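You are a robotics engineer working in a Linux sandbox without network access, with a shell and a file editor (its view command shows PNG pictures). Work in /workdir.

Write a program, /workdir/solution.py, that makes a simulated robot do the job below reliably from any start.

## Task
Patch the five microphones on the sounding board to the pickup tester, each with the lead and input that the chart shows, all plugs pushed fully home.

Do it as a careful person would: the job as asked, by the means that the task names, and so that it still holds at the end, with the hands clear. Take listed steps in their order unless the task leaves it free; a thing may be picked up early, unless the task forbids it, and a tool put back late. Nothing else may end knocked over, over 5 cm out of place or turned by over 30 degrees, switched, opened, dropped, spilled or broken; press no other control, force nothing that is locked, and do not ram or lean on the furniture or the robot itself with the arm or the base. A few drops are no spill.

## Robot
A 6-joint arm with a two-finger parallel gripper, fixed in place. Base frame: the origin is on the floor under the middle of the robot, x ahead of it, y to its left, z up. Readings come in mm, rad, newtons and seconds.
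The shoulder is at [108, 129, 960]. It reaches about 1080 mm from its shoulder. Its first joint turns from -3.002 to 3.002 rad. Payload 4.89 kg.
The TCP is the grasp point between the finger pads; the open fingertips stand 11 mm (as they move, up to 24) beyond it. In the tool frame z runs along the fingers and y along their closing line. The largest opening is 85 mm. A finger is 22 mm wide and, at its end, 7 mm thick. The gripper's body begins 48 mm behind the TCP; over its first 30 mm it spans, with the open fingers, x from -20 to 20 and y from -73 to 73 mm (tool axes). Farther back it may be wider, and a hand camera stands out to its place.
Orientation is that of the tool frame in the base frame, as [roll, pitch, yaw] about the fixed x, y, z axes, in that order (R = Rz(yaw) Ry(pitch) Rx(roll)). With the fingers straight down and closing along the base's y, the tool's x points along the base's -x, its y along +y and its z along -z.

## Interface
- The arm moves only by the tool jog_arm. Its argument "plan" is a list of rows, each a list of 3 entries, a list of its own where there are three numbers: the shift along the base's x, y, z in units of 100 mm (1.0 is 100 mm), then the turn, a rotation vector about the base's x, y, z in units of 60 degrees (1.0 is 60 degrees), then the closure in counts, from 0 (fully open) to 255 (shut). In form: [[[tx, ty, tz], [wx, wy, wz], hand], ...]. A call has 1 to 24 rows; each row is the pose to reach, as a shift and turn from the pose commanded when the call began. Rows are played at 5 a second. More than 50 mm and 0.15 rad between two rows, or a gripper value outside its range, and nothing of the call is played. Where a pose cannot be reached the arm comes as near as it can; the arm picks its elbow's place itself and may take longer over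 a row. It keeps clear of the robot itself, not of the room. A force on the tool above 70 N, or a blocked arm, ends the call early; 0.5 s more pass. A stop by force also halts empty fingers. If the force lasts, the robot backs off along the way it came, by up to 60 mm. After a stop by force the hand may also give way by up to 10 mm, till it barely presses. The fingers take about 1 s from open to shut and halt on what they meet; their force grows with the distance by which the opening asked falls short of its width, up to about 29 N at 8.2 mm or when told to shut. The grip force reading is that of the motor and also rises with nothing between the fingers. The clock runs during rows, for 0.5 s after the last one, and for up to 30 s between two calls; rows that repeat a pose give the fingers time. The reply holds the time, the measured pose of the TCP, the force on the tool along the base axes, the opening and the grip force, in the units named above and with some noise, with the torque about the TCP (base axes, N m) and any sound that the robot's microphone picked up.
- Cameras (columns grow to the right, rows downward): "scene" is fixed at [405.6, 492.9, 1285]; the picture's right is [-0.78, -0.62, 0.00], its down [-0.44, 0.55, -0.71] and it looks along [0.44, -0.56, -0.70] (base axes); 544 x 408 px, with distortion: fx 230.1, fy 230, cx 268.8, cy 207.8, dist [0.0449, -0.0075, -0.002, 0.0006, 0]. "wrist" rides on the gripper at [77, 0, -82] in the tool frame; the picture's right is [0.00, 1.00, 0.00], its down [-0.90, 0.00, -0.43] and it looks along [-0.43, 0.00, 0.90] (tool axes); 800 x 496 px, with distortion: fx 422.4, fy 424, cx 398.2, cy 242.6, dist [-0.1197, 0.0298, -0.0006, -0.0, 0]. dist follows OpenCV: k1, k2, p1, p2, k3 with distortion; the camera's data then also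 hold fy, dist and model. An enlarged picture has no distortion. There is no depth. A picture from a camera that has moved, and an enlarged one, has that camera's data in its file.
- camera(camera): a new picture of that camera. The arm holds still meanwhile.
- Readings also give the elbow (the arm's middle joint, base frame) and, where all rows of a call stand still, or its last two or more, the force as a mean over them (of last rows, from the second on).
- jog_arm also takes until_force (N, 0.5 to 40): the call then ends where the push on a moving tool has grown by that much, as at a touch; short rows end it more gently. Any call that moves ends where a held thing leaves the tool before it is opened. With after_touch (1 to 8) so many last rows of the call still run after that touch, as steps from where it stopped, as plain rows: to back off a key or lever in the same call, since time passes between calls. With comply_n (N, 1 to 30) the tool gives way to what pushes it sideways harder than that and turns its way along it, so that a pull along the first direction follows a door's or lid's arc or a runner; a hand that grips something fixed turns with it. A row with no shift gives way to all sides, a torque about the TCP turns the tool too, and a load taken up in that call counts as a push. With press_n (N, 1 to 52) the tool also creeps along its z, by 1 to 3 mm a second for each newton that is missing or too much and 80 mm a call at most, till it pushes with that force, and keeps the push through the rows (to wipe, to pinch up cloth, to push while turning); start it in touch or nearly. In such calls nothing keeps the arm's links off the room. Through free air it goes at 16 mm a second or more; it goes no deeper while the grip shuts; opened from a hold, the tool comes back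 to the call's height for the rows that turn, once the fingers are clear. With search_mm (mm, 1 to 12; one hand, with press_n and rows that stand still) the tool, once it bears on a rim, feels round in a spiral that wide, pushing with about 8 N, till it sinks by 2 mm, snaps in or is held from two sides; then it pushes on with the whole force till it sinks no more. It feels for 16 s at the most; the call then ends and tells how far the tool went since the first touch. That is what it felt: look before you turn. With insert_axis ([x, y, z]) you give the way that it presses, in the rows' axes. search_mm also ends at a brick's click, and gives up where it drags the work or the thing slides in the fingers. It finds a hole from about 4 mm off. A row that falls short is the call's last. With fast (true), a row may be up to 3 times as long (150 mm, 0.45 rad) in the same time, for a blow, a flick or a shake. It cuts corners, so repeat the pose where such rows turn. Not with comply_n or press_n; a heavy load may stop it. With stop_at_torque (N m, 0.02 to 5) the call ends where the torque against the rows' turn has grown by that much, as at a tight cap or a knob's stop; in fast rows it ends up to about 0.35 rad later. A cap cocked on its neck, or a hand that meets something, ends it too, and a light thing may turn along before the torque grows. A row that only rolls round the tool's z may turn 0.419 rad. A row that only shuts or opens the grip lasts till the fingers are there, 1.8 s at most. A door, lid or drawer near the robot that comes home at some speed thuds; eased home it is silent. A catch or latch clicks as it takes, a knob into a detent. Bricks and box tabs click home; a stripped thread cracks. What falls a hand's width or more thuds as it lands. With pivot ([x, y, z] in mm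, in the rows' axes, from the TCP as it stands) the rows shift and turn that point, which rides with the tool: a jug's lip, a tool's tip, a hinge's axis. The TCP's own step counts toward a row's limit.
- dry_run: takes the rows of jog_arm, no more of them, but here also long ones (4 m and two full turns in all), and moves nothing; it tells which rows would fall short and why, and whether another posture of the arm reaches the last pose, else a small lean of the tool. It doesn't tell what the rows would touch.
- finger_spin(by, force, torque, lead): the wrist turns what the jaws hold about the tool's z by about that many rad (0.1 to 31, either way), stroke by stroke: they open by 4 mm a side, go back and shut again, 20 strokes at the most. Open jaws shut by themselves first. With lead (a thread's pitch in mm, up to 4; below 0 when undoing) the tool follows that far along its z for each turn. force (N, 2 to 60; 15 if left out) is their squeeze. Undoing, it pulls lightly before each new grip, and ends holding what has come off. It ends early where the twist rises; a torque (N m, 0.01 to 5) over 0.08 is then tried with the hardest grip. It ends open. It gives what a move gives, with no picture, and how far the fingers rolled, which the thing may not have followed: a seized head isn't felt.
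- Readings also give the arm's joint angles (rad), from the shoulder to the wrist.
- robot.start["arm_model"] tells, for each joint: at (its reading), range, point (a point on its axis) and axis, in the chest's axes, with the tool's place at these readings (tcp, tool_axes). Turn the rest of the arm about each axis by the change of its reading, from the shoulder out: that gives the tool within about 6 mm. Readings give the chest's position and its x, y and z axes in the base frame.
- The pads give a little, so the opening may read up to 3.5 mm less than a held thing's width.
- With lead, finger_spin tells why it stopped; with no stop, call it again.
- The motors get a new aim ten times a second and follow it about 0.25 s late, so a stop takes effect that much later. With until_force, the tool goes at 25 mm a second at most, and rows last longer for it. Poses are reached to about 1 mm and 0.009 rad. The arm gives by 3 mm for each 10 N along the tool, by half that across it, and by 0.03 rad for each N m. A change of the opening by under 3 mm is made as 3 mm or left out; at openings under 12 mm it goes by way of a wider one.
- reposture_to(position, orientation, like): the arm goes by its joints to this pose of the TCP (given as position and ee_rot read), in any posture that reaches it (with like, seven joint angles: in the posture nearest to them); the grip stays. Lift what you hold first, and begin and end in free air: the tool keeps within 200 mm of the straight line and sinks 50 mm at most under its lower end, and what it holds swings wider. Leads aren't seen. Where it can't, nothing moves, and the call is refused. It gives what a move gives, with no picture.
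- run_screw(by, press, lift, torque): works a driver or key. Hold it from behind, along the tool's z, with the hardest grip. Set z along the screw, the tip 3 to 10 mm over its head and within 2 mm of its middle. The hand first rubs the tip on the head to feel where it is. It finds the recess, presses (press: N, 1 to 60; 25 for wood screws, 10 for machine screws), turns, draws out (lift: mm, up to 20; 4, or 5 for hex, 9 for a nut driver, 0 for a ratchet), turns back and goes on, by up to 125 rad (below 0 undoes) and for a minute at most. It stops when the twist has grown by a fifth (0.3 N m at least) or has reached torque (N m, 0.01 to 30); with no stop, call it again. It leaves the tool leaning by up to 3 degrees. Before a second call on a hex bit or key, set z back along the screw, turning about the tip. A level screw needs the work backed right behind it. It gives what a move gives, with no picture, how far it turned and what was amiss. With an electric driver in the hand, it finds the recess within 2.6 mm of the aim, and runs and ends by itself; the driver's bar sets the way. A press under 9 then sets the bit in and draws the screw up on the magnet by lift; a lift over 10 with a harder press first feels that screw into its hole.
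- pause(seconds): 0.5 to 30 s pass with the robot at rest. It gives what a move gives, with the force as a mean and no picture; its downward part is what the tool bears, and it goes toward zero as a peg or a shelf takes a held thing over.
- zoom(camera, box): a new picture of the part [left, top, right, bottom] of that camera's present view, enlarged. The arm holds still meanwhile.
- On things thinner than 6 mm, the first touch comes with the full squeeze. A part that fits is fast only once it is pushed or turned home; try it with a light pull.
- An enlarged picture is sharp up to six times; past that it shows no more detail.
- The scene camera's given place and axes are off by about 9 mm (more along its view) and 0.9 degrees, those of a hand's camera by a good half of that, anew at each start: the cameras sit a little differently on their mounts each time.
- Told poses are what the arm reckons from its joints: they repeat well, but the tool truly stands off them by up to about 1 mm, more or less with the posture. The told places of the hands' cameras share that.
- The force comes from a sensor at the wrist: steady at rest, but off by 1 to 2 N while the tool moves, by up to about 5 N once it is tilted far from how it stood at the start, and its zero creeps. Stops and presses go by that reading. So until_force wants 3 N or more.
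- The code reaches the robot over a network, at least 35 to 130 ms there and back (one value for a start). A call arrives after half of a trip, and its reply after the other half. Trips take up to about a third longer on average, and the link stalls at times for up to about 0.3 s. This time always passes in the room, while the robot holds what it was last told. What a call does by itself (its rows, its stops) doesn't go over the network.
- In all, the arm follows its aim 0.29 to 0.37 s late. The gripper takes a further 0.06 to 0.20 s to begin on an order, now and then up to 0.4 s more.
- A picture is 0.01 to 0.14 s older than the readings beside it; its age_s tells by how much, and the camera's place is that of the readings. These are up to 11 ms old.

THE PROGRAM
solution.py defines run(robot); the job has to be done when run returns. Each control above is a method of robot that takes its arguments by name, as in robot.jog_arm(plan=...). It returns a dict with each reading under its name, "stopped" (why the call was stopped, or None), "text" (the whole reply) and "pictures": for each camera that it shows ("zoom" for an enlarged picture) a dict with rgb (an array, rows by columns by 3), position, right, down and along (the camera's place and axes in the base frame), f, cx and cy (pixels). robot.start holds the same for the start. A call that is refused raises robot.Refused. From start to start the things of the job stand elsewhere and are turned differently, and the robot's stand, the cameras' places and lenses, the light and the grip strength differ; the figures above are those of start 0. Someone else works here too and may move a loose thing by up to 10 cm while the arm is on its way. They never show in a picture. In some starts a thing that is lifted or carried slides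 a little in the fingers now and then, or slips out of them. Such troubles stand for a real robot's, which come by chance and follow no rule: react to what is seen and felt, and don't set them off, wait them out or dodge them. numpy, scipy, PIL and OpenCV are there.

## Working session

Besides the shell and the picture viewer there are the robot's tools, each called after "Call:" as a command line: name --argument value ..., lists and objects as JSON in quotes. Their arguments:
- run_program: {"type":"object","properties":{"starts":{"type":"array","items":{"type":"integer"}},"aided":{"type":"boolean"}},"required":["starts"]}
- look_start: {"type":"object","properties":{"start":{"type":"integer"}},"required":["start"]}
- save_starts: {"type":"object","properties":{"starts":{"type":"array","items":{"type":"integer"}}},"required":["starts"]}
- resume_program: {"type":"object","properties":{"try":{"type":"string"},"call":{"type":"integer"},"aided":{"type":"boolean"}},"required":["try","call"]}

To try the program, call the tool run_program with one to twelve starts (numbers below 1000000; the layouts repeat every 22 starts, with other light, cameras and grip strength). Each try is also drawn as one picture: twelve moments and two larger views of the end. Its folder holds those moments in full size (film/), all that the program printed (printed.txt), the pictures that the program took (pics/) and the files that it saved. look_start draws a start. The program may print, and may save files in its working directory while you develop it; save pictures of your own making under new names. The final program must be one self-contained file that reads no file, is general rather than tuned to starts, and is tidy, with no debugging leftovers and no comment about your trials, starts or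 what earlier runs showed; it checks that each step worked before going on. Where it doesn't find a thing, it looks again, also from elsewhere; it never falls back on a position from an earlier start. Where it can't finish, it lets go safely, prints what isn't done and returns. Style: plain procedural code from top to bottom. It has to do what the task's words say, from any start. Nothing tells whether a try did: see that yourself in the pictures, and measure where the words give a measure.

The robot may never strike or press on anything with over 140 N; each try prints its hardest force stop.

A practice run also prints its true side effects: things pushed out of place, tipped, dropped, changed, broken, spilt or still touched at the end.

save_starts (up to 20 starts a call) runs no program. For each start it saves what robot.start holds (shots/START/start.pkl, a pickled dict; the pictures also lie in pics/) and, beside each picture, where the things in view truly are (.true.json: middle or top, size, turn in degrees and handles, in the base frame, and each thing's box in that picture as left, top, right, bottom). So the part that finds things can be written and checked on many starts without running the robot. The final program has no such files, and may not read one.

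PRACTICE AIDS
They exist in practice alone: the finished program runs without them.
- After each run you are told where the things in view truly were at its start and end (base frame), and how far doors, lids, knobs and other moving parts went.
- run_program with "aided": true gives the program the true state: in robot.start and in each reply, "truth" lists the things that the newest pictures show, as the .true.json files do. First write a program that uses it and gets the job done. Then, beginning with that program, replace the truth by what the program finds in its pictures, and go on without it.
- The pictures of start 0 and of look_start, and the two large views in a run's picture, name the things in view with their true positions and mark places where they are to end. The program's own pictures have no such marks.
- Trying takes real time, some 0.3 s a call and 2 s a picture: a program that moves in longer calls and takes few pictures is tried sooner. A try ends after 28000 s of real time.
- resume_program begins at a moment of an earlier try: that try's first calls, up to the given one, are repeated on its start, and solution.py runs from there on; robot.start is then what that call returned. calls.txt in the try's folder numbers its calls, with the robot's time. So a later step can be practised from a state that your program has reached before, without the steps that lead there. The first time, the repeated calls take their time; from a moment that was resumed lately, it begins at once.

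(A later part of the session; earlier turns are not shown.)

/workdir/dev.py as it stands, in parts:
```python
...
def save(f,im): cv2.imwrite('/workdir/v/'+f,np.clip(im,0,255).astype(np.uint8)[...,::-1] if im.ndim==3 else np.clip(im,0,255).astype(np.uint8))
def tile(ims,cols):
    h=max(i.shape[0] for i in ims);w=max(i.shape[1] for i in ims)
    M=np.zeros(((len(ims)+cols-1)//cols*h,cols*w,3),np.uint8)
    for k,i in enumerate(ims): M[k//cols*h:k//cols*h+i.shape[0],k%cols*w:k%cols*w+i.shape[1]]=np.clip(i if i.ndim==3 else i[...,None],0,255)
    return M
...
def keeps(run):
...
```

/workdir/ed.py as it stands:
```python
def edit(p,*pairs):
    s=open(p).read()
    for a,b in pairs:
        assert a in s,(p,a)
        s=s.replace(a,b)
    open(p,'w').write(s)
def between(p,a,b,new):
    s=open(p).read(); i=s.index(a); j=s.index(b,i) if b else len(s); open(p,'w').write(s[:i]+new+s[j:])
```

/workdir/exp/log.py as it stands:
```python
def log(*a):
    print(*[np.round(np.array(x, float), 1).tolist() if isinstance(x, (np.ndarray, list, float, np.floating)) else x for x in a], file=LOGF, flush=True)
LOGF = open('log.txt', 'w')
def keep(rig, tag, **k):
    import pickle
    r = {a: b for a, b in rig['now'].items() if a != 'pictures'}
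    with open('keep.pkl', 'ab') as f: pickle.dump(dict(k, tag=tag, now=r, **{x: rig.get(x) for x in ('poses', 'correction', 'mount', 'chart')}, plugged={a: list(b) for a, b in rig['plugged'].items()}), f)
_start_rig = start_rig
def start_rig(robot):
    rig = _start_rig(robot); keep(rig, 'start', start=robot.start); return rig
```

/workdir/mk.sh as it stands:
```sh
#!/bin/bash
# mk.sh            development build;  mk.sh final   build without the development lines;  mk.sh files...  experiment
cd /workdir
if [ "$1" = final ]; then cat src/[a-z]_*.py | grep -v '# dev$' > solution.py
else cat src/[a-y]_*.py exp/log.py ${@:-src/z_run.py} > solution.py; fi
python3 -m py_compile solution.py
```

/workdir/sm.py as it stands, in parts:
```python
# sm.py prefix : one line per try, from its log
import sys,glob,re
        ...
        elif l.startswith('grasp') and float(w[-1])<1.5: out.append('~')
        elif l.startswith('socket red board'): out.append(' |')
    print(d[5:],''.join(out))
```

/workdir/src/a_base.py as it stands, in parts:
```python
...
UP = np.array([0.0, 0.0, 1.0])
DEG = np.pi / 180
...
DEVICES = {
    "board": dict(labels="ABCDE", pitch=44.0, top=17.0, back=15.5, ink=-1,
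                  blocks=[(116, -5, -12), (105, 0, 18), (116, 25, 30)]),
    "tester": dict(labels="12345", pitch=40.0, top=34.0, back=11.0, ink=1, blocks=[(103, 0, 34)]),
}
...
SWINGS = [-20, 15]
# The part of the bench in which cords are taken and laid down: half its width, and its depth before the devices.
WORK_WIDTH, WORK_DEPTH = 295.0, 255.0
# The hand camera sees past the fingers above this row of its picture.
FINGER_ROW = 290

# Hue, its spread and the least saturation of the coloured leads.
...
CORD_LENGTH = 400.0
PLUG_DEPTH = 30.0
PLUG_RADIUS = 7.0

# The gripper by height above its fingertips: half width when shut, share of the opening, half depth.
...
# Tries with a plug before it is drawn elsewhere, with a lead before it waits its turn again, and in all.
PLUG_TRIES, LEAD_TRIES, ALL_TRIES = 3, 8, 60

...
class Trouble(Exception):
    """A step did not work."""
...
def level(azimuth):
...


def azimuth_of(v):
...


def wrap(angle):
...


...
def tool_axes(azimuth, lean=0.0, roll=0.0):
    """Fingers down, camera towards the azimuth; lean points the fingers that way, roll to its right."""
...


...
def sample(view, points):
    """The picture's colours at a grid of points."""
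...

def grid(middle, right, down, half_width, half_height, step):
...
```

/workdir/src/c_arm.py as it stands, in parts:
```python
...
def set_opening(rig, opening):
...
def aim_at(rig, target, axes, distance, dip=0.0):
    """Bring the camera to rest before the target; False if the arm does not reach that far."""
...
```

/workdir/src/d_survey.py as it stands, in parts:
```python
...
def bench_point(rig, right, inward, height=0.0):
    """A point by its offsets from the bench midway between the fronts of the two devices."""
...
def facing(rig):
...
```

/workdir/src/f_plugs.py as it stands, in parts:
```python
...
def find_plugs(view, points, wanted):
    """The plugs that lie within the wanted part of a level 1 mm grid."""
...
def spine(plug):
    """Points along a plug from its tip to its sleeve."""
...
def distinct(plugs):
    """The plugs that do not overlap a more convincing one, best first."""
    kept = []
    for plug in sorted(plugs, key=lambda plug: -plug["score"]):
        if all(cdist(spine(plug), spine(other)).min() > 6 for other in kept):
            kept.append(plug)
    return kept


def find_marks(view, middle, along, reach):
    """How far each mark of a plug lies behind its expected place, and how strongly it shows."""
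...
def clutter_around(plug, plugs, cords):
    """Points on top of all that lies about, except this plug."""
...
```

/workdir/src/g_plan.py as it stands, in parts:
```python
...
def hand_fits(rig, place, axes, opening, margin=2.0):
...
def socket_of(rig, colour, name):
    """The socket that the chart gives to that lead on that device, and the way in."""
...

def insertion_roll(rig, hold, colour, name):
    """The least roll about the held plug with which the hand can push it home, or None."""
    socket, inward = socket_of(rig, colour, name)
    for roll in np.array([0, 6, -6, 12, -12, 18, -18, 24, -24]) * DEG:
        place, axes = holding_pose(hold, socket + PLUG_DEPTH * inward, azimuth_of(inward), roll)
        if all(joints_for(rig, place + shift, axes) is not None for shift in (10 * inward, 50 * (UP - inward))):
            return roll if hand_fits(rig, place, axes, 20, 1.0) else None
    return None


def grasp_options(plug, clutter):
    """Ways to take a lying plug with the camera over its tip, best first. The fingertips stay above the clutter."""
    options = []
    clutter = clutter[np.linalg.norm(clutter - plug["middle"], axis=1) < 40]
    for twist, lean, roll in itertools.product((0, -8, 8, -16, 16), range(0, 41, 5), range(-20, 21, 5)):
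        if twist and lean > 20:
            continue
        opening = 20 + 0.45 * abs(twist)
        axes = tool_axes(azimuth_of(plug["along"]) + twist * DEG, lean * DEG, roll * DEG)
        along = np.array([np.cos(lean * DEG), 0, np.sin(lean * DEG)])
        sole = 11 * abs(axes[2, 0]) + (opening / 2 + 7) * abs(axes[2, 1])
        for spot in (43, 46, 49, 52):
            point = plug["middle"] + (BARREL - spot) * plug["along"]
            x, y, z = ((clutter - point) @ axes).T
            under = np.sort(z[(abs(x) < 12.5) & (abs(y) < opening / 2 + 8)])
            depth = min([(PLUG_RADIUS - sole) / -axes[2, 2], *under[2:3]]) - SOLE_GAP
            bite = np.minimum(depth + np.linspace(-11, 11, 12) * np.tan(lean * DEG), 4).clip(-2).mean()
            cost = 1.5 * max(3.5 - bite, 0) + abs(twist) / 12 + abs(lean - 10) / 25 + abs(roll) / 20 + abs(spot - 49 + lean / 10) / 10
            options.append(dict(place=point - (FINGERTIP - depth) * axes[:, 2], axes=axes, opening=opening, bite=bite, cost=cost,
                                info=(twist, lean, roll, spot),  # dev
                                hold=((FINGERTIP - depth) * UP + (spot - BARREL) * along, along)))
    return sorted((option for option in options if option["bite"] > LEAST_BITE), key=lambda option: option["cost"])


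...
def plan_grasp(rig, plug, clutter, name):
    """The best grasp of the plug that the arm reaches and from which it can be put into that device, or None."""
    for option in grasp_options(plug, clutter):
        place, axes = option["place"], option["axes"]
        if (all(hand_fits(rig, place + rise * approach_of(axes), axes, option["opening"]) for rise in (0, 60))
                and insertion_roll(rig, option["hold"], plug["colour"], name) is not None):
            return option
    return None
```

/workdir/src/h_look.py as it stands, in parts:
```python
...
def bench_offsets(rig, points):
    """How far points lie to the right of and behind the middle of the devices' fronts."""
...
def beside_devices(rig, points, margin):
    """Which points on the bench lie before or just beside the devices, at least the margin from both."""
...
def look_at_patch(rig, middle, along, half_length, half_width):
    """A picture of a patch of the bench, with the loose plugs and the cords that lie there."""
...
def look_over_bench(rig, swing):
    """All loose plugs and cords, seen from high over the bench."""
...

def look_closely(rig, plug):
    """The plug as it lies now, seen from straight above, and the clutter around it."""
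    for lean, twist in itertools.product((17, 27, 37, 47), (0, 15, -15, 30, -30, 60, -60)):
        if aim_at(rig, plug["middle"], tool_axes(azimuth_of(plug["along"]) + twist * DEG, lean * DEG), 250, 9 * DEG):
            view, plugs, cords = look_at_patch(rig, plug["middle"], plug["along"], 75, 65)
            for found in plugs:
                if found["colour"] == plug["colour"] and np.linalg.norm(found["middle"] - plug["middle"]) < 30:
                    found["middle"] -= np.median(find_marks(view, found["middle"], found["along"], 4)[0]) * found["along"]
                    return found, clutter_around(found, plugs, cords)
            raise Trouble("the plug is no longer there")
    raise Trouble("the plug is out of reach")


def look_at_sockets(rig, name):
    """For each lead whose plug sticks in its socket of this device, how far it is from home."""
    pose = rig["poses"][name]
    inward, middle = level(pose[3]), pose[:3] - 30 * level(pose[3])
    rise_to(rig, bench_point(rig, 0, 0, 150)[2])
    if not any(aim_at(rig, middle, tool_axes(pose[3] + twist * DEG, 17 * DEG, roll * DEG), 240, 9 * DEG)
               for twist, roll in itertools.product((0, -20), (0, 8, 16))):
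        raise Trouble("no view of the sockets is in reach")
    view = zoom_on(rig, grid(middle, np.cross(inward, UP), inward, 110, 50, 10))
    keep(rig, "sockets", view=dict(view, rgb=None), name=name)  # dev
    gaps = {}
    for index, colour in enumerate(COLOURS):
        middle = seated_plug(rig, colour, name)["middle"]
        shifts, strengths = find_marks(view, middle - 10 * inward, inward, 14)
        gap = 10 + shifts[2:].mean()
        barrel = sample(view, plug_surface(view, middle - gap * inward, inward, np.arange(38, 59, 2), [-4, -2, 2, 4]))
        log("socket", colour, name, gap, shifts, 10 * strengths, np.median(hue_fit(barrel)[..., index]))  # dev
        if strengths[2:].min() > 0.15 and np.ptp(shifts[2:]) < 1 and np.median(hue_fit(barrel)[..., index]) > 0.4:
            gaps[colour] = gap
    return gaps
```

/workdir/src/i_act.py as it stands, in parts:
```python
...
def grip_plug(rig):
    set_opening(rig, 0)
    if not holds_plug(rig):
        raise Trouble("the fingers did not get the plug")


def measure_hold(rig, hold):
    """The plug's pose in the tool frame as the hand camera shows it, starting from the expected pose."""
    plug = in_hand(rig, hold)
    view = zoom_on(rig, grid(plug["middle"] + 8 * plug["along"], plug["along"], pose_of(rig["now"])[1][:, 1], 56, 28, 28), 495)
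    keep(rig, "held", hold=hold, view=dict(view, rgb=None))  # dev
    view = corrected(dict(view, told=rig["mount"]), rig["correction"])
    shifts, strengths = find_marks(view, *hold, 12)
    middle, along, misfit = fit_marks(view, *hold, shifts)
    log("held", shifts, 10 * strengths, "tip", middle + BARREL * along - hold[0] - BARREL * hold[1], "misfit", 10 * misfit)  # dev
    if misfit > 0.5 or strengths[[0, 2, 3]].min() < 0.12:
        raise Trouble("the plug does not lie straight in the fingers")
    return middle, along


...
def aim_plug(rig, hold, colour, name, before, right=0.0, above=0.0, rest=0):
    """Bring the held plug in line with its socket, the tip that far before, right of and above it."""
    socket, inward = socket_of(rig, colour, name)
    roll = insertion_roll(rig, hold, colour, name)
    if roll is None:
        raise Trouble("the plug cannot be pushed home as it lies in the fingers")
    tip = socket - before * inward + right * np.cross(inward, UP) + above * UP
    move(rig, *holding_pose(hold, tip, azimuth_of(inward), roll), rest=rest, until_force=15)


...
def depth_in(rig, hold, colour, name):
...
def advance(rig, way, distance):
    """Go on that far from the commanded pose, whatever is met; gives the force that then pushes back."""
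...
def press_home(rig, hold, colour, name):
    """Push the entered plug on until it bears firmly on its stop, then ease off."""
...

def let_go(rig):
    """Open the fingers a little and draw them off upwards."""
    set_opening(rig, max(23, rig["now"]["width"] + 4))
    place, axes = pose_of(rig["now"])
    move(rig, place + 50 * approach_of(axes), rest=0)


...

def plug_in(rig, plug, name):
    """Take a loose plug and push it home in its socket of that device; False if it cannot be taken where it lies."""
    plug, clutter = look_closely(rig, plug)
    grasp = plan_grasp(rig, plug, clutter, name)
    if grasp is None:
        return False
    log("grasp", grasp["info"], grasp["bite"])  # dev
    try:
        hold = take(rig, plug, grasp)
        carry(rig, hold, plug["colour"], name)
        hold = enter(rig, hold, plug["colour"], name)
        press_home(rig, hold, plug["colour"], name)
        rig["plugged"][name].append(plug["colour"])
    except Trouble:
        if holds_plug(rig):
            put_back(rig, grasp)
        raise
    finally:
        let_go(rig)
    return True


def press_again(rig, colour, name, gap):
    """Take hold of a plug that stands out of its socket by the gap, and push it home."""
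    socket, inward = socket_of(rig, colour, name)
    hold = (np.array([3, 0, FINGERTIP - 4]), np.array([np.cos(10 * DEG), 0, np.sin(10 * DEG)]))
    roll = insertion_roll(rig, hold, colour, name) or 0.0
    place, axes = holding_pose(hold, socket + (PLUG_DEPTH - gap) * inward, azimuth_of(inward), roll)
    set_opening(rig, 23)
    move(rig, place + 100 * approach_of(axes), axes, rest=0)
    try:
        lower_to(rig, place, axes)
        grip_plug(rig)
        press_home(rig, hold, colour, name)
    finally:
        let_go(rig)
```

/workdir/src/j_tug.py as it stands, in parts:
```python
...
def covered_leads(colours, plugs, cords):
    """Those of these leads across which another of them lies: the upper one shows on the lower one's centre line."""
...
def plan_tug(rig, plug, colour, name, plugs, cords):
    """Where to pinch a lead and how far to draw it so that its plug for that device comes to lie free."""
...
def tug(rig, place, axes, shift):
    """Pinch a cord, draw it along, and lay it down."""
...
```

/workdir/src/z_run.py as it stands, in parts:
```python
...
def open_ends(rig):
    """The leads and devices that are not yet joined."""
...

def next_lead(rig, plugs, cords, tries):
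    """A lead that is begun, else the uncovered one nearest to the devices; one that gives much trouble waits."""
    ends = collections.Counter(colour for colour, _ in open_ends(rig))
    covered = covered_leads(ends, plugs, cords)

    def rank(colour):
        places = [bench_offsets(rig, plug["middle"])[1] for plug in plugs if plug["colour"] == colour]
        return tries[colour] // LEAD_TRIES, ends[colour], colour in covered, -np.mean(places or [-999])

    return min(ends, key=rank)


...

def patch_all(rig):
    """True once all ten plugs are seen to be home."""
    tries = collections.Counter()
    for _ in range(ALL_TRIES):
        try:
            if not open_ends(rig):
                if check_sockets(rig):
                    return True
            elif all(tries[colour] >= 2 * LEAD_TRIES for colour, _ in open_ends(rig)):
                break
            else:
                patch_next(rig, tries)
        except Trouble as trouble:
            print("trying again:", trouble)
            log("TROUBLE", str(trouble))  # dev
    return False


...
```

```bash
cd /workdir && ls runs | tr '\n' ' '; echo; cat mos.py | head -20; for d in runs/*/; do [ -f $d/log.txt ] && grep -m1 "^seen" $d/log.txt | sed "s|^|$d |"; done | cut -c1-170 | tail -30
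```

```text
002_start1 003_start8 005_start8 006_start0 006_start2 007_start0 007_start2 008_start0 008_start2 008_start8 009_start8 010_start1 010_start11 010_start12 010_start14 010_start16 010_start18 010_start20 010_start21 010_start3 010_start5 010_start7 010_start9 011_start0 011_start10 011_start13 011_start15 011_start17 011_start19 011_start2 011_start20 011_start4 011_start6 012_start21 012_start3 013_start15 014_start18 014_start2 014_start7 015_start7 016_start12 016_start16 016_start17 016_start18 016_start2 016_start21 016_start7 016_start9 017_start7 018_start7 019_start7 020_start7 
import sys,cv2,numpy as np
# usage: mos.py out cols rot scale files...
out,cols,rot,sc=sys.argv[1],int(sys.argv[2]),int(sys.argv[3]),float(sys.argv[4])
ims=[]
for f in sys.argv[5:]:
    im=cv2.imread(f)
    if rot: im=im[::-1,::-1].copy()
    im=cv2.resize(im,None,fx=sc,fy=sc,interpolation=cv2.INTER_AREA if sc<1 else cv2.INTER_CUBIC)
    cv2.putText(im,f.replace('runs/','').replace('pics/','').replace('.png',''),(3,14),0,0.45,(255,0,255),1); ims.append(im)
h=max(i.shape[0] for i in ims);w=max(i.shape[1] for i in ims)
rows=(len(ims)+cols-1)//cols
M=np.zeros((rows*h,cols*w,3),np.uint8)
for k,i in enumerate(ims): M[k//cols*h:k//cols*h+i.shape[0],k%cols*w:k%cols*w+i.shape[1]]=i
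cv2.imwrite(out,M)
runs/012_start21/ seen y(-233,-216,95)0.59 w(-140,-234,102)0.58 r(-252,-150,93)0.57 b(-214,-106,92)0.56 b(234,-109,-92)0.55 r(197,-151,-92)0.52 y(214,-194,-88)0.50 g(214,
runs/012_start3/ seen b(-231,-102,88)0.55 w(-175,-215,87)0.55 y(-212,-179,87)0.54 r(-243,-142,88)0.54 g(263,-47,-90)0.52 r(208,-142,-87)0.51 b(219,-100,-87)0.50 w(277,-22
runs/014_start18/ seen w(-144,-237) b(-243,-18) b(205,-39) g(-232,-57) y(-243,-214) r(-231,-153) g(217,-79) r(220,-140) w(300,-226) y(204,-253)
runs/014_start2/ seen b(-134,-17) b(299,-86) y(-226,-204) w(-214,-237) g(-161,-69) g(283,-44) r(-249,-152) r(200,-145) y(224,-179) w(236,-232)
runs/014_start7/ seen w(-240,-215) b(-236,-111) w(196,-241) y(-147,-247) y(298,-214) r(209,-150) g(237,-34) r(-242,-141) g(-212,-14) b(215,-101)
runs/015_start7/ seen
runs/016_start12/ seen r(-152,-144) y(196,-182) r(298,-143) b(-240,-109) b(209,-101) g(-175,-62) w(-234,-222) y(-253,-175) w(217,-219) g(271,-20)
runs/016_start16/ seen w(-207,-241) r(225,-146) g(239,-49) b(-170,-23) y(209,-179) b(262,-81) r(-224,-146) y(-241,-196) w(244,-227) g(-205,-68)
runs/016_start17/ seen w(-153,-232) b(-225,-109) y(-251,-226) r(-226,-143) r(223,-142) g(-219,-36) b(225,-110) w(295,-232) g(229,-27) y(197,-205)
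runs/016_start18/ seen w(-144,-237) b(-243,-18) r(-231,-153) y(-242,-214) b(204,-39) g(-232,-58) g(216,-78) w(300,-226) r(220,-140) y(205,-252)
runs/016_start2/ seen b(-135,-17) b(299,-86) y(-225,-204) g(-161,-69) w(-215,-237) g(284,-45) r(-250,-152) r(202,-145) w(239,-232) y(224,-179)
runs/016_start21/ seen w(-142,-235) g(-233,-31) b(-215,-107) y(-234,-216) w(307,-235) g(215,-32) r(199,-153) r(-252,-150) y(214,-197) b(235,-109)
runs/016_start7/ seen w(-240,-215) b(-236,-110) w(196,-241) y(-146,-247) r(210,-150) y(298,-213) g(237,-33) r(-242,-141) g(-211,-14) b(215,-101)
runs/016_start9/ seen w(-186,-244) b(-227,-109) y(-208,-195) r(-230,-147) g(247,-63) g(-200,-26) r(219,-156) w(266,-241) b(224,-111) y(242,-206)
runs/017_start7/ seen w(-240,-215) w(197,-241) y(-147,-247) r(-242,-142) r(210,-151) y(298,-213)
```

```bash
cd /workdir && for s in 18 21 12 2 16; do echo "--- $s"; grep -v "^socket\|^  push\|^hides" runs/016_start$s/log.txt | grep -B6 "^TROUBLE" | grep -v "^seen\|^enter" | cut -c1-190; done; grep -h "^held" runs/016_*/log.txt | sed 's/.*tip//' | python3 -c "
import sys,re,numpy as np
A=np.array([[float(x) for x in re.findall(r'-?[\d.]+',l)] for l in sys.stdin]); print(len(A)); print(np.percentile(A,[0,5,25,50,75,95,100],axis=0))"
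```

```text
--- 18
== blue tester 0 45.8
grasp (0, 0, -15, 49) 2.1
down -0.2 [0.8, 0.0, 0.0]
held [1.4, 1.1, 0.9, 0.8] [4.6, 8.1, 10.1, 9.4] tip [-1.6, -0.0, 0.4] misfit 0.3
down -0.0 [0.8, -0.2, -0.2]
TROUBLE the plug cannot be pushed home as it lies in the fingers
--
== red tester 0 461.3
grasp (0, 10, 0, 43) 3.7
down 0.3 [0.9, 1.0, 0.5]
held [2.2, 1.9, 1.9, 1.8] [4.4, 9.3, 9.9, 9.2] tip [-2.4, -0.0, 0.1] misfit 0.4
down 1.0 [1.0, 1.2, 1.4]
TROUBLE the plug cannot be pushed home as it lies in the fingers
== red tester 1 512.6
grasp (0, 10, 0, 46) 3.7
down 0.2 [0.7, 1.3, 0.7]
TROUBLE the arm was stopped: stopped in row 2: the held thing left the tool; the commanded pose is now the measured one
== red tester 2 540.2
grasp (0, 0, -10, 49) 3.5
down -0.2 [0.8, 0.6, 0.3]
held [3.4, 2.6, 0.9, -0.0] [5.2, 7.9, 10.6, 9.7] tip [-2.8, 0.0, -1.5] misfit 0.3
down 1.3 [1.9, 0.9, 2.1]
TROUBLE the plug cannot be pushed home as it lies in the fingers
--- 21
== green tester 0 155.6
grasp (0, 15, 0, 43) 3.0
down 0.4 [-0.8, 0.1, -0.1]
held [1.9, 1.7, 1.6, 1.7] [5.1, 6.5, 8.8, 5.8] tip [-2.4, 0.1, 0.9] misfit 0.4
down 0.3 [-0.5, 0.7, -0.3]
TROUBLE the plug cannot be pushed home as it lies in the fingers
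--- 12
== green tester 0 105.0
grasp (0, 40, 0, 52) 0.5
down 0.0 [-1.0, 1.9, 0.6]
held [-0.2, -0.6, -0.5, -0.4] [1.1, 6.1, 9.2, 5.0] tip [-0.2, -0.0, 0.8] misfit 0.4
down 0.0 [-0.6, 3.0, -0.2]
TROUBLE the plug does not lie straight in the fingers
--
== green tester 3 163.0
tug [199.2, -52.2] [179.2, -86.8] 20.0 11.5
down -0.2 [-0.1, 1.0, 1.5]
drawn 4.8 [0.3, 1.0, -0.4]
== green tester 0 191.9
TROUBLE the plug is no longer there
--- 2
== blue board 0 131.6
== blue board 3 147.7
tug [-33.9, -23.2] [-113.6, -162.0] 20.0 -5.8
down 0.1 [0.5, 0.2, 0.3]
TROUBLE the arm was stopped: stopped in row 5: the force on the tool changed by as much as was asked; the commanded pose now lies on the row's line, as far along as the tool got
--- 16
down 0.1 [-0.2, 0.2, 0.5]
drawn 3.1 [-1.1, -0.1, -0.1]
== blue board 0 174.7
grasp (0, 10, 0, 49) 3.7
down 0.4 [0.2, -0.2, -0.2]
TROUBLE the fingers did not get the plug
84
[[-4.6   -0.1   -2.9    0.   ]
 [-2.67   0.    -1.185  0.   ]
 [-1.4   -0.    -0.225  0.1  ]
 [-0.3   -0.     0.2    0.2  ]
 [ 0.5    0.     0.6    0.4  ]
 [ 0.9    0.1    1.5    0.685]
 [ 2.     0.1    2.     1.6  ]]
```

```bash
cd /workdir && python3 - <<'E'
from dev import *
K=[k for k in keeps('runs/016_start17') if k['tag']=='patch' and k['patch'][2]==230]
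ims=[]; last=None
for i in range(18,len(K)//2):
    k,l=K[2*i],K[2*i+1]; w=level(facing(k)); r=np.cross(w,UP)
    pts=grid(bench_point(k,0,-130,3),r,-w,380,165,1.6)
    A,B=sample(k['view'],pts),sample(l['view'],pts); A[:,238:]=B[:,238:]
    if last is not None and (abs(cv2.GaussianBlur(A-last,(0,0),2)).max(2)>40).sum()<60: continue
    last=A.copy(); A=np.ascontiguousarray(A); cv2.putText(A,'%d t%d'%(i,k['now']['time']),(3,200),0,0.5,(255,0,255),2); ims.append(A)
print(len(ims)); save('a.png',tile(ims[:12],3))
E
grep -v "^socket\|^  push\|^hides" runs/016_start17/log.txt | cut -c1-150 | sed -n '111,160p' | grep -v "^enter\|^down"
```

```text
43
seen w(-153,-231) w(295,-232) r(77,-120)
== red tester 0 750.8
seen w(-155,-230) w(298,-232)
== red tester 3 763.1
tug [-147.4, -189.8] [-251.4, -129.9] 20.0 2.4
drawn 3.2 [0.6, 0.3, -0.3]
seen w(-153,-231) w(295,-232) r(52,-143)
== red tester 0 792.9
TROUBLE the plug is no longer there
seen w(-153,-231) r(112,-149) w(299,-232)
== red tester 1 803.4
grasp (0, 0, 10, 49) 3.4
held [4.4, 4.4, 4.4, 4.5] [4.3, 7.7, 10.9, 9.2] tip [-4.6, 0.0, 0.5] misfit 0.3
TROUBLE the plug cannot be pushed home as it lies in the fingers
seen w(-153,-232) y(-229,-226) r(109,-155) w(299,-232)
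== red tester 2 855.0
grasp (0, 0, 10, 49) 3.5
held [4.0, 3.8, 1.4, 0.2] [5.5, 7.8, 10.9, 7.1] tip [-2.8, -0.1, -2.9] misfit 0.6
TROUBLE the plug cannot be pushed home as it lies in the fingers
seen y(-228,-228) r(111,-156) w(-154,-231) w(298,-232)
== red tester 3 907.1
tug [-70.0, -145.2] [-102.5, -88.9] 20.0 6.8
drawn 3.2 [0.5, 0.0, -0.2]
seen y(-223,-228) w(-153,-231) w(298,-232) r(74,-136)
== white board 0 939.9
grasp (0, 10, 0, 49) 3.7
held [0.7, 0.6, 0.4, 0.6] [5.7, 9.0, 13.6, 14.1] tip [-1.1, 0.0, 1.0] misfit 0.5
seen y(-220,-227) w(167,-260) r(74,-136)
== white tester 0 995.0
grasp (0, 10, 0, 49) 3.7
held [2.5, 2.3, 2.1, 2.2] [5.8, 17.8, 13.0, 12.8] tip [-2.9, 0.0, 0.7] misfit 0.4
seen y(-222,-228) r(72,-135)
== yellow board 0 1052.3
grasp (0, 10, 0, 49) 3.7
held [1.6, 1.5, 1.1, 1.1] [5.4, 10.6, 12.4, 12.8] tip [-1.9, 0.0, 0.4] misfit 0.4
seen r(74,-135)
== red tester 0 1108.3
grasp (0, 10, 0, 49) 3.7
```

View /workdir/v/a.png

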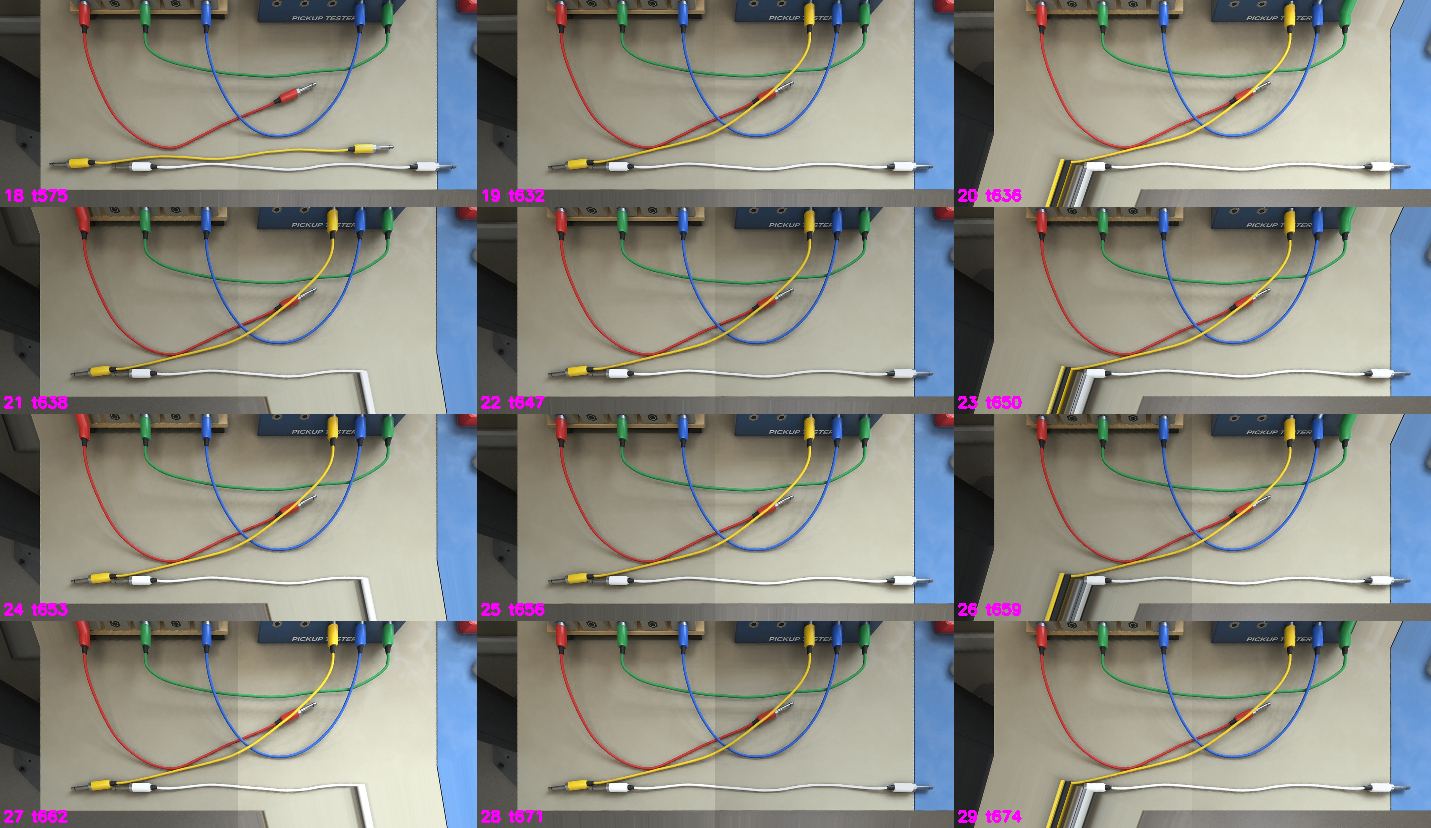

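```bash
cd /workdir && cat t23.py | head -30; cat > t25.py <<'E'
from dev import *
import sys
run=sys.argv[1]
K=[k for k in keeps('runs/'+run) if k['tag']=='patch']
for t in sys.argv[2:]:
  for k in K:
    if abs(k['now']['time']-float(t))<1:
        m,a,hl,hw=k['patch']; pts=grid(m,a,np.cross(a,UP),hl,hw,1.0)
        P=find_plugs(k['view'],pts,beside_devices(k,pts,0))
        print(t,hl,' '.join('%s(%.0f,%.0f,%.0f)%.2f'%(p['colour'][0],*bench_offsets(k,p['middle']),wrap(azimuth_of(p['along'])-facing(k))/DEG,p['score']) for p in sorted(P,key=lambda p:-p['score']) if p['score']>0.2))
E
python3 t25.py 016_start17 632 638 647 458 463 464 465 797 798
```

```text
# replay the overviews of a run: covered leads, next lead
from dev import *
import sys, dev
def replay(k,l):
    it=iter([k['view'],l['view']]); dev.zoom_on=lambda rig,pts,lowest=0: next(it)
    rb=type('R',(),{})(); rb.start=pickle.load(open('shots/0/start.pkl','rb')); rig=start_rig(rb)
    rig.update({x:k[x] for x in ('poses','correction','mount','chart','plugged')})
    halves=[dev.look_at_patch(rig,*x['patch']) for x in (k,l)]
    return rig,distinct([plug for _, plugs, _ in halves for plug in plugs]),{colour: np.vstack([cords[colour] for _, _, cords in halves]) for colour in COLOURS}
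def overviews(run): 
    K=[k for k in keeps('runs/'+run) if k['tag']=='patch' and k['patch'][2]==230]; return list(zip(K[::2],K[1::2]))
if __name__=='__main__':
  for run,idx,tugs in (('014_start7',(0,10,11),{11:('white','tester')}),('014_start18',(0,10,11),{11:('white','tester')}),('014_start2',(0,2,8),{2:('blue','board')})):
    O=overviews(run)
    for i in idx:
        rig,plugs,cords=replay(*O[i]); print(run,i,next_lead(rig,plugs,cords,collections.Counter()),{c:len(trace_cord(v)) for c,v in cords.items()})
        if i in tugs: c,n=tugs[i]; t=time.time(); plan_tug(rig,None,c,n,plugs,cords); print(time.time()-t)
632 230 w(-153,-230,86)0.60 y(-219,-228,94)0.57 r(-245,8,-2)0.53 b(-51,8,-2)0.53 r(-245,8,3)0.52 g(-148,7,-1)0.52 w(-150,-231,-99)0.38 w(-146,-230,-58)0.24 w(-141,-229,-52)0.23
632 230 y(147,7,-1)0.55 w(298,-232,-88)0.54 g(236,8,-5)0.53 b(193,6,-5)0.50 r(80,-118,-61)0.27 r(357,31,14)0.23 w(293,-232,76)0.22 r(361,26,43)0.21
638 230 w(-153,-232,90)0.58 y(-220,-228,95)0.57 b(-51,9,-3)0.52 g(-148,9,-1)0.51 r(-244,6,-6)0.44 r(-244,7,-5)0.44 w(-156,-232,-100)0.38 w(-16,-172,127)0.26 w(-147,-230,-58)0.23 w(-142,-229,-52)0.22 w(-148,-231,-108)0.22
638 230 y(147,9,-1)0.54 g(236,9,-3)0.53 b(193,7,-5)0.51 r(79,-119,-61)0.27 r(358,28,31)0.23 r(357,30,19)0.23
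647 230 w(-155,-231,85)0.60 y(-218,-228,94)0.57 r(-245,8,3)0.53 b(-51,8,-2)0.53 r(-245,8,-1)0.53 g(-148,8,-1)0.51 w(-152,-231,-102)0.35 w(-151,-231,-102)0.35 w(-15,-172,127)0.28 w(-9,-172,109)0.20
647 230 y(147,7,-1)0.55 w(296,-232,-88)0.53 g(236,8,-6)0.52 b(192,8,-3)0.51 w(-15,-172,127)0.27 r(80,-119,-61)0.27 r(358,30,20)0.24 r(358,30,18)0.24 r(361,26,42)0.22
458 230 w(-153,-232,88)0.60 y(-254,-226,90)0.57 r(-245,8,-2)0.52 b(-51,8,-2)0.52 b(-51,8,-2)0.52 r(-245,5,-2)0.52 g(-148,7,-1)0.51 w(-152,-231,-102)0.41 w(-151,-232,-72)0.27 w(-83,-225,98)0.26 w(-75,-226,97)0.21
458 230 w(298,-232,-88)0.54 g(236,8,-5)0.54 b(191,7,-3)0.52 r(157,-86,-80)0.45 y(196,-205,-91)0.39 w(82,-193,-109)0.23 r(359,28,33)0.23 r(356,31,12)0.23 w(214,-222,-112)0.22
463 75 b(178,-11,-4)0.48
464 75 b(178,-11,-4)0.48
797 75 r(93,-141,-77)0.59 w(139,-143,-96)0.33
798 75 r(93,-141,-77)0.59 w(139,-143,-96)0.33
```

```bash
cd /workdir && cat ed.py && python3 - <<'E'
from ed import *
edit('src/a_base.py',
 ('''WORK_WIDTH, WORK_DEPTH = 295.0, 255.0
''','''WORK_WIDTH, WORK_DEPTH = 295.0, 255.0
# Plugs nearer to the devices than the first come under the plugged leads; those beyond the second may roll off.
SHADOW, BRINK = 125.0, 243.0
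'''),
 ('''PLUG_DEPTH = 30.0
''','''PLUG_DEPTH = 30.0
PART_DEPTH = 21.0
'''),
 ("PLUG_TRIES, LEAD_TRIES, ALL_TRIES = 3, 8, 60","PLUG_TRIES, LEAD_TRIES, ALL_TRIES = 3, 14, 120"))
edit('src/f_plugs.py',
 ('''    """The plugs that do not overlap a more convincing one, best first."""
''','''    """The plugs that do not overlap a more convincing one, best first. A clear one may touch it with an end."""
'''),
 ('''        if all(cdist(spine(plug), spine(other)).min() > 6 for other in kept):
''','''        overlaps = [np.sum(cdist(spine(plug), spine(other)).min(axis=1) < 6) for other in kept]
        if max(overlaps, default=0) <= (6 if plug["score"] > 0.45 else 0):
'''))
edit('src/g_plan.py',
 ('''def insertion_roll(rig, hold, colour, name):
    """The least roll about the held plug with which the hand can push it home, or None."""''',
  '''def insertion_roll(rig, hold, colour, name, depth):
    """The least roll about the held plug with which the hand can push it in that far, or None."""'''),
 ('''            return roll if hand_fits(rig, place, axes, 20, 1.0) else None
''','''            return roll if hand_fits(rig, place + (depth - PLUG_DEPTH) * inward, axes, 20, 1.0) else None
'''),
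 ('''            cost = 1.5 * max(3.5 - bite, 0) + abs(twist) / 12 + abs(lean - 10) / 25 + abs(roll) / 20 + abs(spot - 49 + lean / 10) / 10
''','''            cost = (1.5 * max(3.5 - bite, 0) + abs(twist) / 12 + abs(lean - 10) / 25 + abs(roll) / 20
                    + abs(spot - 49 + lean / 10) / 10 + 0.5 * (spot + lean / 3 < 50))
'''),
 ('''plug["colour"], name) is not None):''','''plug["colour"], name, PART_DEPTH + 5) is not None):'''))
between('src/h_look.py','def look_closely','def look_at_sockets','''def look_closely(rig, plug):
    """The plug as it lies now, seen from straight above, and the clutter around it."""
    for _ in range(3):
        if not any(aim_at(rig, plug["middle"], tool_axes(azimuth_of(plug["along"]) + twist * DEG, lean * DEG), 250, 9 * DEG)
                   for lean, twist in itertools.product((17, 27, 37, 47), (0, 15, -15, 30, -30, 60, -60))):
            raise Trouble("the plug is out of reach")
        view, plugs, cords = look_at_patch(rig, plug["middle"], plug["along"], 75, 65)
        expected, plug = plug, next((found for found in plugs if found["colour"] == plug["colour"]), None)
        if plug is None:
            break
        if np.linalg.norm(plug["middle"] - expected["middle"]) < 25:
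            plug["middle"] -= np.median(find_marks(view, plug["middle"], plug["along"], 4)[0]) * plug["along"]
            return plug, clutter_around(plug, plugs, cords)
    raise Trouble("the plug does not show where it was")


''')
edit('src/i_act.py',
 ("if misfit > 0.5 or strengths[[0, 2, 3]].min() < 0.12:","if misfit > 0.5 or strengths[0] < 0.07 or strengths[2:].min() < 0.12:"),
 ('''    roll = insertion_roll(rig, hold, colour, name)
    if roll is None:
        raise Trouble("the plug cannot be pushed home as it lies in the fingers")''',
  '''    roll = insertion_roll(rig, hold, colour, name, PART_DEPTH)
    if roll is None:
        raise Trouble("the plug cannot be put in as it lies in the fingers")'''),
 ('''        press_home(rig, hold, plug["colour"], name)
        rig["plugged"][name].append(plug["colour"])
''','''        in_one_go = insertion_roll(rig, hold, plug["colour"], name, PLUG_DEPTH) is not None
        if in_one_go:
            press_home(rig, hold, plug["colour"], name)
        else:
            advance(rig, socket_of(rig, plug["colour"], name)[1], PART_DEPTH - depth_in(rig, hold, plug["colour"], name))
        rig["plugged"][name].append(plug["colour"])
'''),
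 ('''        let_go(rig)
    return True
''','''        let_go(rig)
    if not in_one_go:
        check_device(rig, name)
    return True
'''),
 ("insertion_roll(rig, hold, colour, name) or 0.0","insertion_roll(rig, hold, colour, name, PLUG_DEPTH) or 0.0"))
s=open('src/i_act.py').read()
a=s.index('def plug_in('); b=s.index('def press_again(')
s=s[:a]+s[b:].rstrip()+'''


def check_device(rig, name):
    """See which plugs stick in this device, and push again those that stand out; True if none did."""
    gaps = look_at_sockets(rig, name)
    rig["plugged"][name] = list(gaps)
    proud = {colour: gap for colour, gap in gaps.items() if gap > 1.2}
    for colour, gap in proud.items():
        print("the %s plug stands %.1f mm out of the %s" % (colour, gap, name))
        press_again(rig, colour, name, gap)
    return not proud


'''+s[a:b]
open('src/i_act.py','w').write(s)
between('src/z_run.py','def next_lead','def patch_all','''def depth_on_bench(rig, plug):
    return -bench_offsets(rig, plug["middle"])[1]


def next_lead(rig, plugs, cords, tries):
    """A lead that is begun; else an uncovered one, from the devices outwards, but one at the bench's edge early.

    A lead that gives much trouble waits.
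    """
    ends = collections.Counter(colour for colour, _ in open_ends(rig))
    covered = covered_leads(ends, plugs, cords)

    def rank(colour):
        depths = [depth_on_bench(rig, plug) for plug in plugs if plug["colour"] == colour]
        depth = np.mean(depths or [np.inf])
        urgent = depth < SHADOW or max(depths, default=0) > BRINK
        return tries[colour] // LEAD_TRIES, ends[colour], colour in covered, not urgent, depth

    return min(ends, key=rank)


def share_out(rig, colour, plugs, cord):
    """Each open device of a lead with the plug that is to go there, if it is seen.

    An end at the bench's edge is first, else the one that draws the lead out.
    """
    names = [name for other, name in open_ends(rig) if other == colour]
    own = [plug for plug in plugs if plug["colour"] == colour][:len(names)]
    if len(names) == 1 or not own:
        return [(name, own[0] if own else None) for name in names]
    places = [plug["middle"] for plug in own]
    if len(own) == 1:
        own.append(None)
        places.append(cord.mean(axis=0) if len(cord) else bench_point(rig, 0, 0))
    distances = cdist([socket_of(rig, colour, name)[0] for name in names], places)
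    order = linear_sum_assignment(distances ** 2)[1]
    ends = [(names[i], own[order[i]]) for i in np.argsort(-distances[[0, 1], order[::-1]])]
    return sorted(ends, key=lambda end: -max(depth_on_bench(rig, end[1]) if end[1] else 0, BRINK))


def check_sockets(rig):
    """True if all ten plugs are seen to be home."""
    return all([check_device(rig, name) for name in DEVICES]) and not open_ends(rig)


def patch_next(rig, tries):
    """Look over the bench, then put in the next plug, or draw it into the open if it cannot be taken."""
    plugs, cords = look_over_bench(rig, 0)
    colour = next_lead(rig, plugs, cords, tries)
    tries[colour] += 1
    for swing in SWINGS:
        if not any(plug["colour"] == colour for plug in plugs):
            plugs = distinct(plugs + look_over_bench(rig, swing * DEG)[0])
    log("seen", *["%s(%.0f,%.0f)" % (p["colour"][0], *bench_offsets(rig, p["middle"])) for p in plugs])  # dev
    name, plug = min(share_out(rig, colour, plugs, cords[colour]),
                     key=lambda end: (end[1] is None, tries[colour, end[0]] >= PLUG_TRIES))
    log("==", colour, name, tries[colour, name], rig["now"]["time"])  # dev
    tries[colour, name] += 1
    if tries[colour, name] > PLUG_TRIES:
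        tries[colour, name] = 0
        tug(rig, *plan_tug(rig, plug, colour, name, plugs, cords))
        tries[colour] -= 1
    elif plug is None:
        check_sockets(rig)
        tries[colour, name] = PLUG_TRIES
    elif plug_in(rig, plug, name):
        print("%s lead is in the %s" % (colour, name))
        tries.clear()
    else:
        tries[colour, name] = PLUG_TRIES


''')
edit('src/i_act.py',('''    set_opening(rig, 0)
    if not holds_plug''','''    set_opening(rig, 0)
    log("width", rig["now"]["width"])  # dev
    if not holds_plug'''))
E
sed -i "s/        elif l.startswith('socket red board'): out.append(' |')/        elif l.startswith('socket red '): out.append('|')/" sm.py
./mk.sh && tail -50 src/i_act.py
```

```text
def edit(p,*pairs):
    s=open(p).read()
    for a,b in pairs:
        assert a in s,(p,a)
        s=s.replace(a,b)
    open(p,'w').write(s)
def between(p,a,b,new):
    s=open(p).read(); i=s.index(a); j=s.index(b,i) if b else len(s); open(p,'w').write(s[:i]+new+s[j:])
    place, axes = holding_pose(hold, socket + (PLUG_DEPTH - gap) * inward, azimuth_of(inward), roll)
    set_opening(rig, 23)
    move(rig, place + 100 * approach_of(axes), axes, rest=0)
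    try:
        lower_to(rig, place, axes)
        grip_plug(rig)
        press_home(rig, hold, colour, name)
    finally:
        let_go(rig)


def check_device(rig, name):
    """See which plugs stick in this device, and push again those that stand out; True if none did."""
    gaps = look_at_sockets(rig, name)
    rig["plugged"][name] = list(gaps)
    proud = {colour: gap for colour, gap in gaps.items() if gap > 1.2}
    for colour, gap in proud.items():
        print("the %s plug stands %.1f mm out of the %s" % (colour, gap, name))
        press_again(rig, colour, name, gap)
    return not proud


def plug_in(rig, plug, name):
    """Take a loose plug and push it home in its socket of that device; False if it cannot be taken where it lies."""
    plug, clutter = look_closely(rig, plug)
    grasp = plan_grasp(rig, plug, clutter, name)
    if grasp is None:
        return False
    log("grasp", grasp["info"], grasp["bite"])  # dev
    try:
        hold = take(rig, plug, grasp)
        carry(rig, hold, plug["colour"], name)
        hold = enter(rig, hold, plug["colour"], name)
        in_one_go = insertion_roll(rig, hold, plug["colour"], name, PLUG_DEPTH) is not None
        if in_one_go:
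            press_home(rig, hold, plug["colour"], name)
        else:
            advance(rig, socket_of(rig, plug["colour"], name)[1], PART_DEPTH - depth_in(rig, hold, plug["colour"], name))
        rig["plugged"][name].append(plug["colour"])
    except Trouble:
        if holds_plug(rig):
            put_back(rig, grasp)
        raise
    finally:
        let_go(rig)
    if not in_one_go:
        check_device(rig, name)
    return True
```

```bash
cd /workdir && python3 - <<'E'
from ed import *
edit('src/h_look.py',('''        expected, plug = plug, next((found for found in plugs if found["colour"] == plug["colour"]), None)
        if plug is None:
            break
        if np.linalg.norm(plug["middle"] - expected["middle"]) < 25:
''','''        own = [found for found in plugs if found["colour"] == plug["colour"]]
        if not own:
            break
        moved = cdist([found["middle"] for found in own], [plug["middle"]])
        plug = own[moved.argmin()]
        if moved.min() < 25:
'''))
E
./mk.sh && sed -i 's/in_one_go = insertion_roll/in_one_go = False and insertion_roll/' solution.py && grep -n "in_one_go =" solution.py
```

```text
1100:        in_one_go = False and insertion_roll(rig, hold, plug["colour"], name, PLUG_DEPTH) is not None
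```

Call:
run_program --starts '[7,0]'

```text
start 7: the program ran to its end; ended at 861 s after 439 calls; force stops 0; side effects: none; picture: runs/021_start7/film.png
truly, at the start (base frame, mm): red patch lead middle [608.0, 280.0, 743.0]; red jack plug middle [438.0, 115.0, 747.0], turned -50.0 degrees; red jack plug middle [779.0, 443.0, 747.0], turned -50.0 degrees; white patch lead middle [662.0, 215.0, 743.0]; white jack plug middle [494.0, 62.0, 747.0], turned -32.0 degrees; white jack plug middle [833.0, 372.0, 747.0], turned -39.0 degrees; green patch lead middle [541.0, 388.0, 743.0]; green jack plug middle [367.0, 227.0, 747.0], turned -52.0 degrees; green jack plug middle [716.0, 547.0, 747.0], turned -51.0 degrees; yellow patch lead middle [721.0, 294.0, 744.0]; yellow jack plug middle [582.0, 106.0, 747.0], turned 152.0 degrees; yellow jack plug middle [886.0, 462.0, 747.0], turned -40.0 degrees; blue patch lead middle [583.0, 313.0, 743.0]; blue jack plug middle [420.0, 142.0, 747.0], turned -48.0 degrees; blue jack plug middle [747.0, 484.0, 747.0], turned -47.0 degrees; patch chart middle [292.0, 543.0, 873.0], turned 50.0 degrees
truly, at the end (base frame, mm): red patch lead middle [538.0, 279.0, 760.0]; red jack plug middle [364.0, 233.0, 786.0], turned -137.0 degrees; red jack plug middle [589.0, 458.0, 786.0], turned 43.0 degrees; white patch lead middle [561.0, 264.0, 763.0]; white jack plug middle [395.0, 264.0, 786.0], turned 88.0 degrees; white jack plug middle [560.0, 430.0, 786.0], turned 42.0 degrees; green patch lead middle [604.0, 365.0, 770.0]; green jack plug middle [426.0, 295.0, 786.0], turned -136.0 degrees; green jack plug middle [673.0, 543.0, 786.0], turned -135.0 degrees; yellow patch lead middle [622.0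, 323.0, 763.0]; yellow jack plug middle [457.0, 326.0, 786.0], turned 46.0 degrees; yellow jack plug middle [617.0, 486.0, 786.0], turned 44.0 degrees; blue patch lead middle [651.0, 352.0, 762.0]; blue jack plug middle [488.0, 358.0, 786.0], turned 46.0 degrees; blue jack plug middle [645.0, 515.0, 786.0], turned 24.0 degrees; piezo ring middle [819.0, 644.0, 747.0], turned 45.0 degrees
sockets seen in 6 pictures, misfit 0.09 mm
the green plug stands 11.6 mm out of the tester
green lead is in the tester
the green plug stands 12.9 mm out of the board
green lead is in the board
the blue plug stands 12.5 mm out of the tester
blue lead is in the tester
the blue plug stands 11.8 mm out of the board
blue lead is in the board
the yellow plug stands 13.0 mm out of the board
yellow lead is in the board
the yellow plug stands 12.5 mm out of the tester
yellow lead is in the tester
the red plug stands 11.8 mm out of the board
red lead is in the board
the red plug stands 11.6 mm out of the tester
red lead is in the tester
the white plug stands 12.5 mm out of the board
white lead is in the board
the white plug stands 11.8 mm out of the tester
white lead is in the tester
all five microphones are patched

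start 0: the program ran to its end; ended at 819 s after 409 calls; force stops 0; side effects: none; picture: runs/021_start0/film.png
truly, at the start (base frame, mm): red patch lead middle [667.0, 339.0, 743.0]; red jack plug middle [500.0, 171.0, 747.0], turned -49.0 degrees; red jack plug middle [835.0, 505.0, 747.0], turned -49.0 degrees; white patch lead middle [699.0, 254.0, 743.0]; white jack plug middle [539.0, 80.0, 747.0], turned -47.0 degrees; white jack plug middle [860.0, 427.0, 747.0], turned -47.0 degrees; green patch lead middle [562.0, 383.0, 743.0]; green jack plug middle [388.0, 222.0, 747.0], turned -52.0 degrees; green jack plug middle [736.0, 542.0, 747.0], turned -51.0 degrees; yellow patch lead middle [744.0, 358.0, 743.0]; yellow jack plug middle [585.0, 183.0, 747.0], turned -47.0 degrees; yellow jack plug middle [905.0, 532.0, 747.0], turned -46.0 degrees; blue patch lead middle [633.0, 358.0, 743.0]; blue jack plug middle [461.0, 194.0, 747.0], turned -51.0 degrees; blue jack plug middle [805.0, 519.0, 747.0], turned -50.0 degrees
truly, at the end (base frame, mm): red patch lead middle [578.0, 318.0, 761.0]; red jack plug middle [399.0, 268.0, 786.0], turned 67.0 degrees; red jack plug middle [624.0, 493.0, 786.0], turned 43.0 degrees; white patch lead middle [596.0, 299.0, 763.0]; white jack plug middle [430.0, 299.0, 786.0], turned 125.0 degrees; white jack plug middle [596.0, 465.0, 786.0], turned 40.0 degrees; green patch lead middle [641.0, 400.0, 769.0]; green jack plug middle [461.0, 331.0, 786.0], turned 46.0 degrees; green jack plug middle [709.0, 578.0, 786.0], turned -127.0 degrees; yellow patch lead middle [655.0, 358.0, 763.0]; yellow jack plug middle [492.0, 362.0, 786.0], turned 57.0 degrees; yellow jack plug middle [652.0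, 522.0, 786.0], turned 45.0 degrees; blue patch lead middle [651.0, 382.0, 765.0]; blue jack plug middle [524.0, 393.0, 786.0], turned 46.0 degrees; blue jack plug middle [680.0, 550.0, 786.0], turned 43.0 degrees; piezo ring middle [855.0, 680.0, 747.0], turned 45.0 degrees
sockets seen in 7 pictures, misfit 0.09 mm
the green plug stands 11.9 mm out of the tester
green lead is in the tester
the green plug stands 12.3 mm out of the board
green lead is in the board
the blue plug stands 12.1 mm out of the tester
blue lead is in the tester
the blue plug stands 12.2 mm out of the board
blue lead is in the board
the red plug stands 12.9 mm out of the board
red lead is in the board
the red plug stands 12.2 mm out of the tester
red lead is in the tester
the yellow plug stands 11.9 mm out of the board
yellow lead is in the board
the yellow plug stands 11.9 mm out of the tester
yellow lead is in the tester
the white plug stands 12.0 mm out of the board
white lead is in the board
the white plug stands 12.3 mm out of the tester
white lead is in the tester
all five microphones are patched
```

```bash
cd /workdir && ./mk.sh
```

```text
(no output)
```

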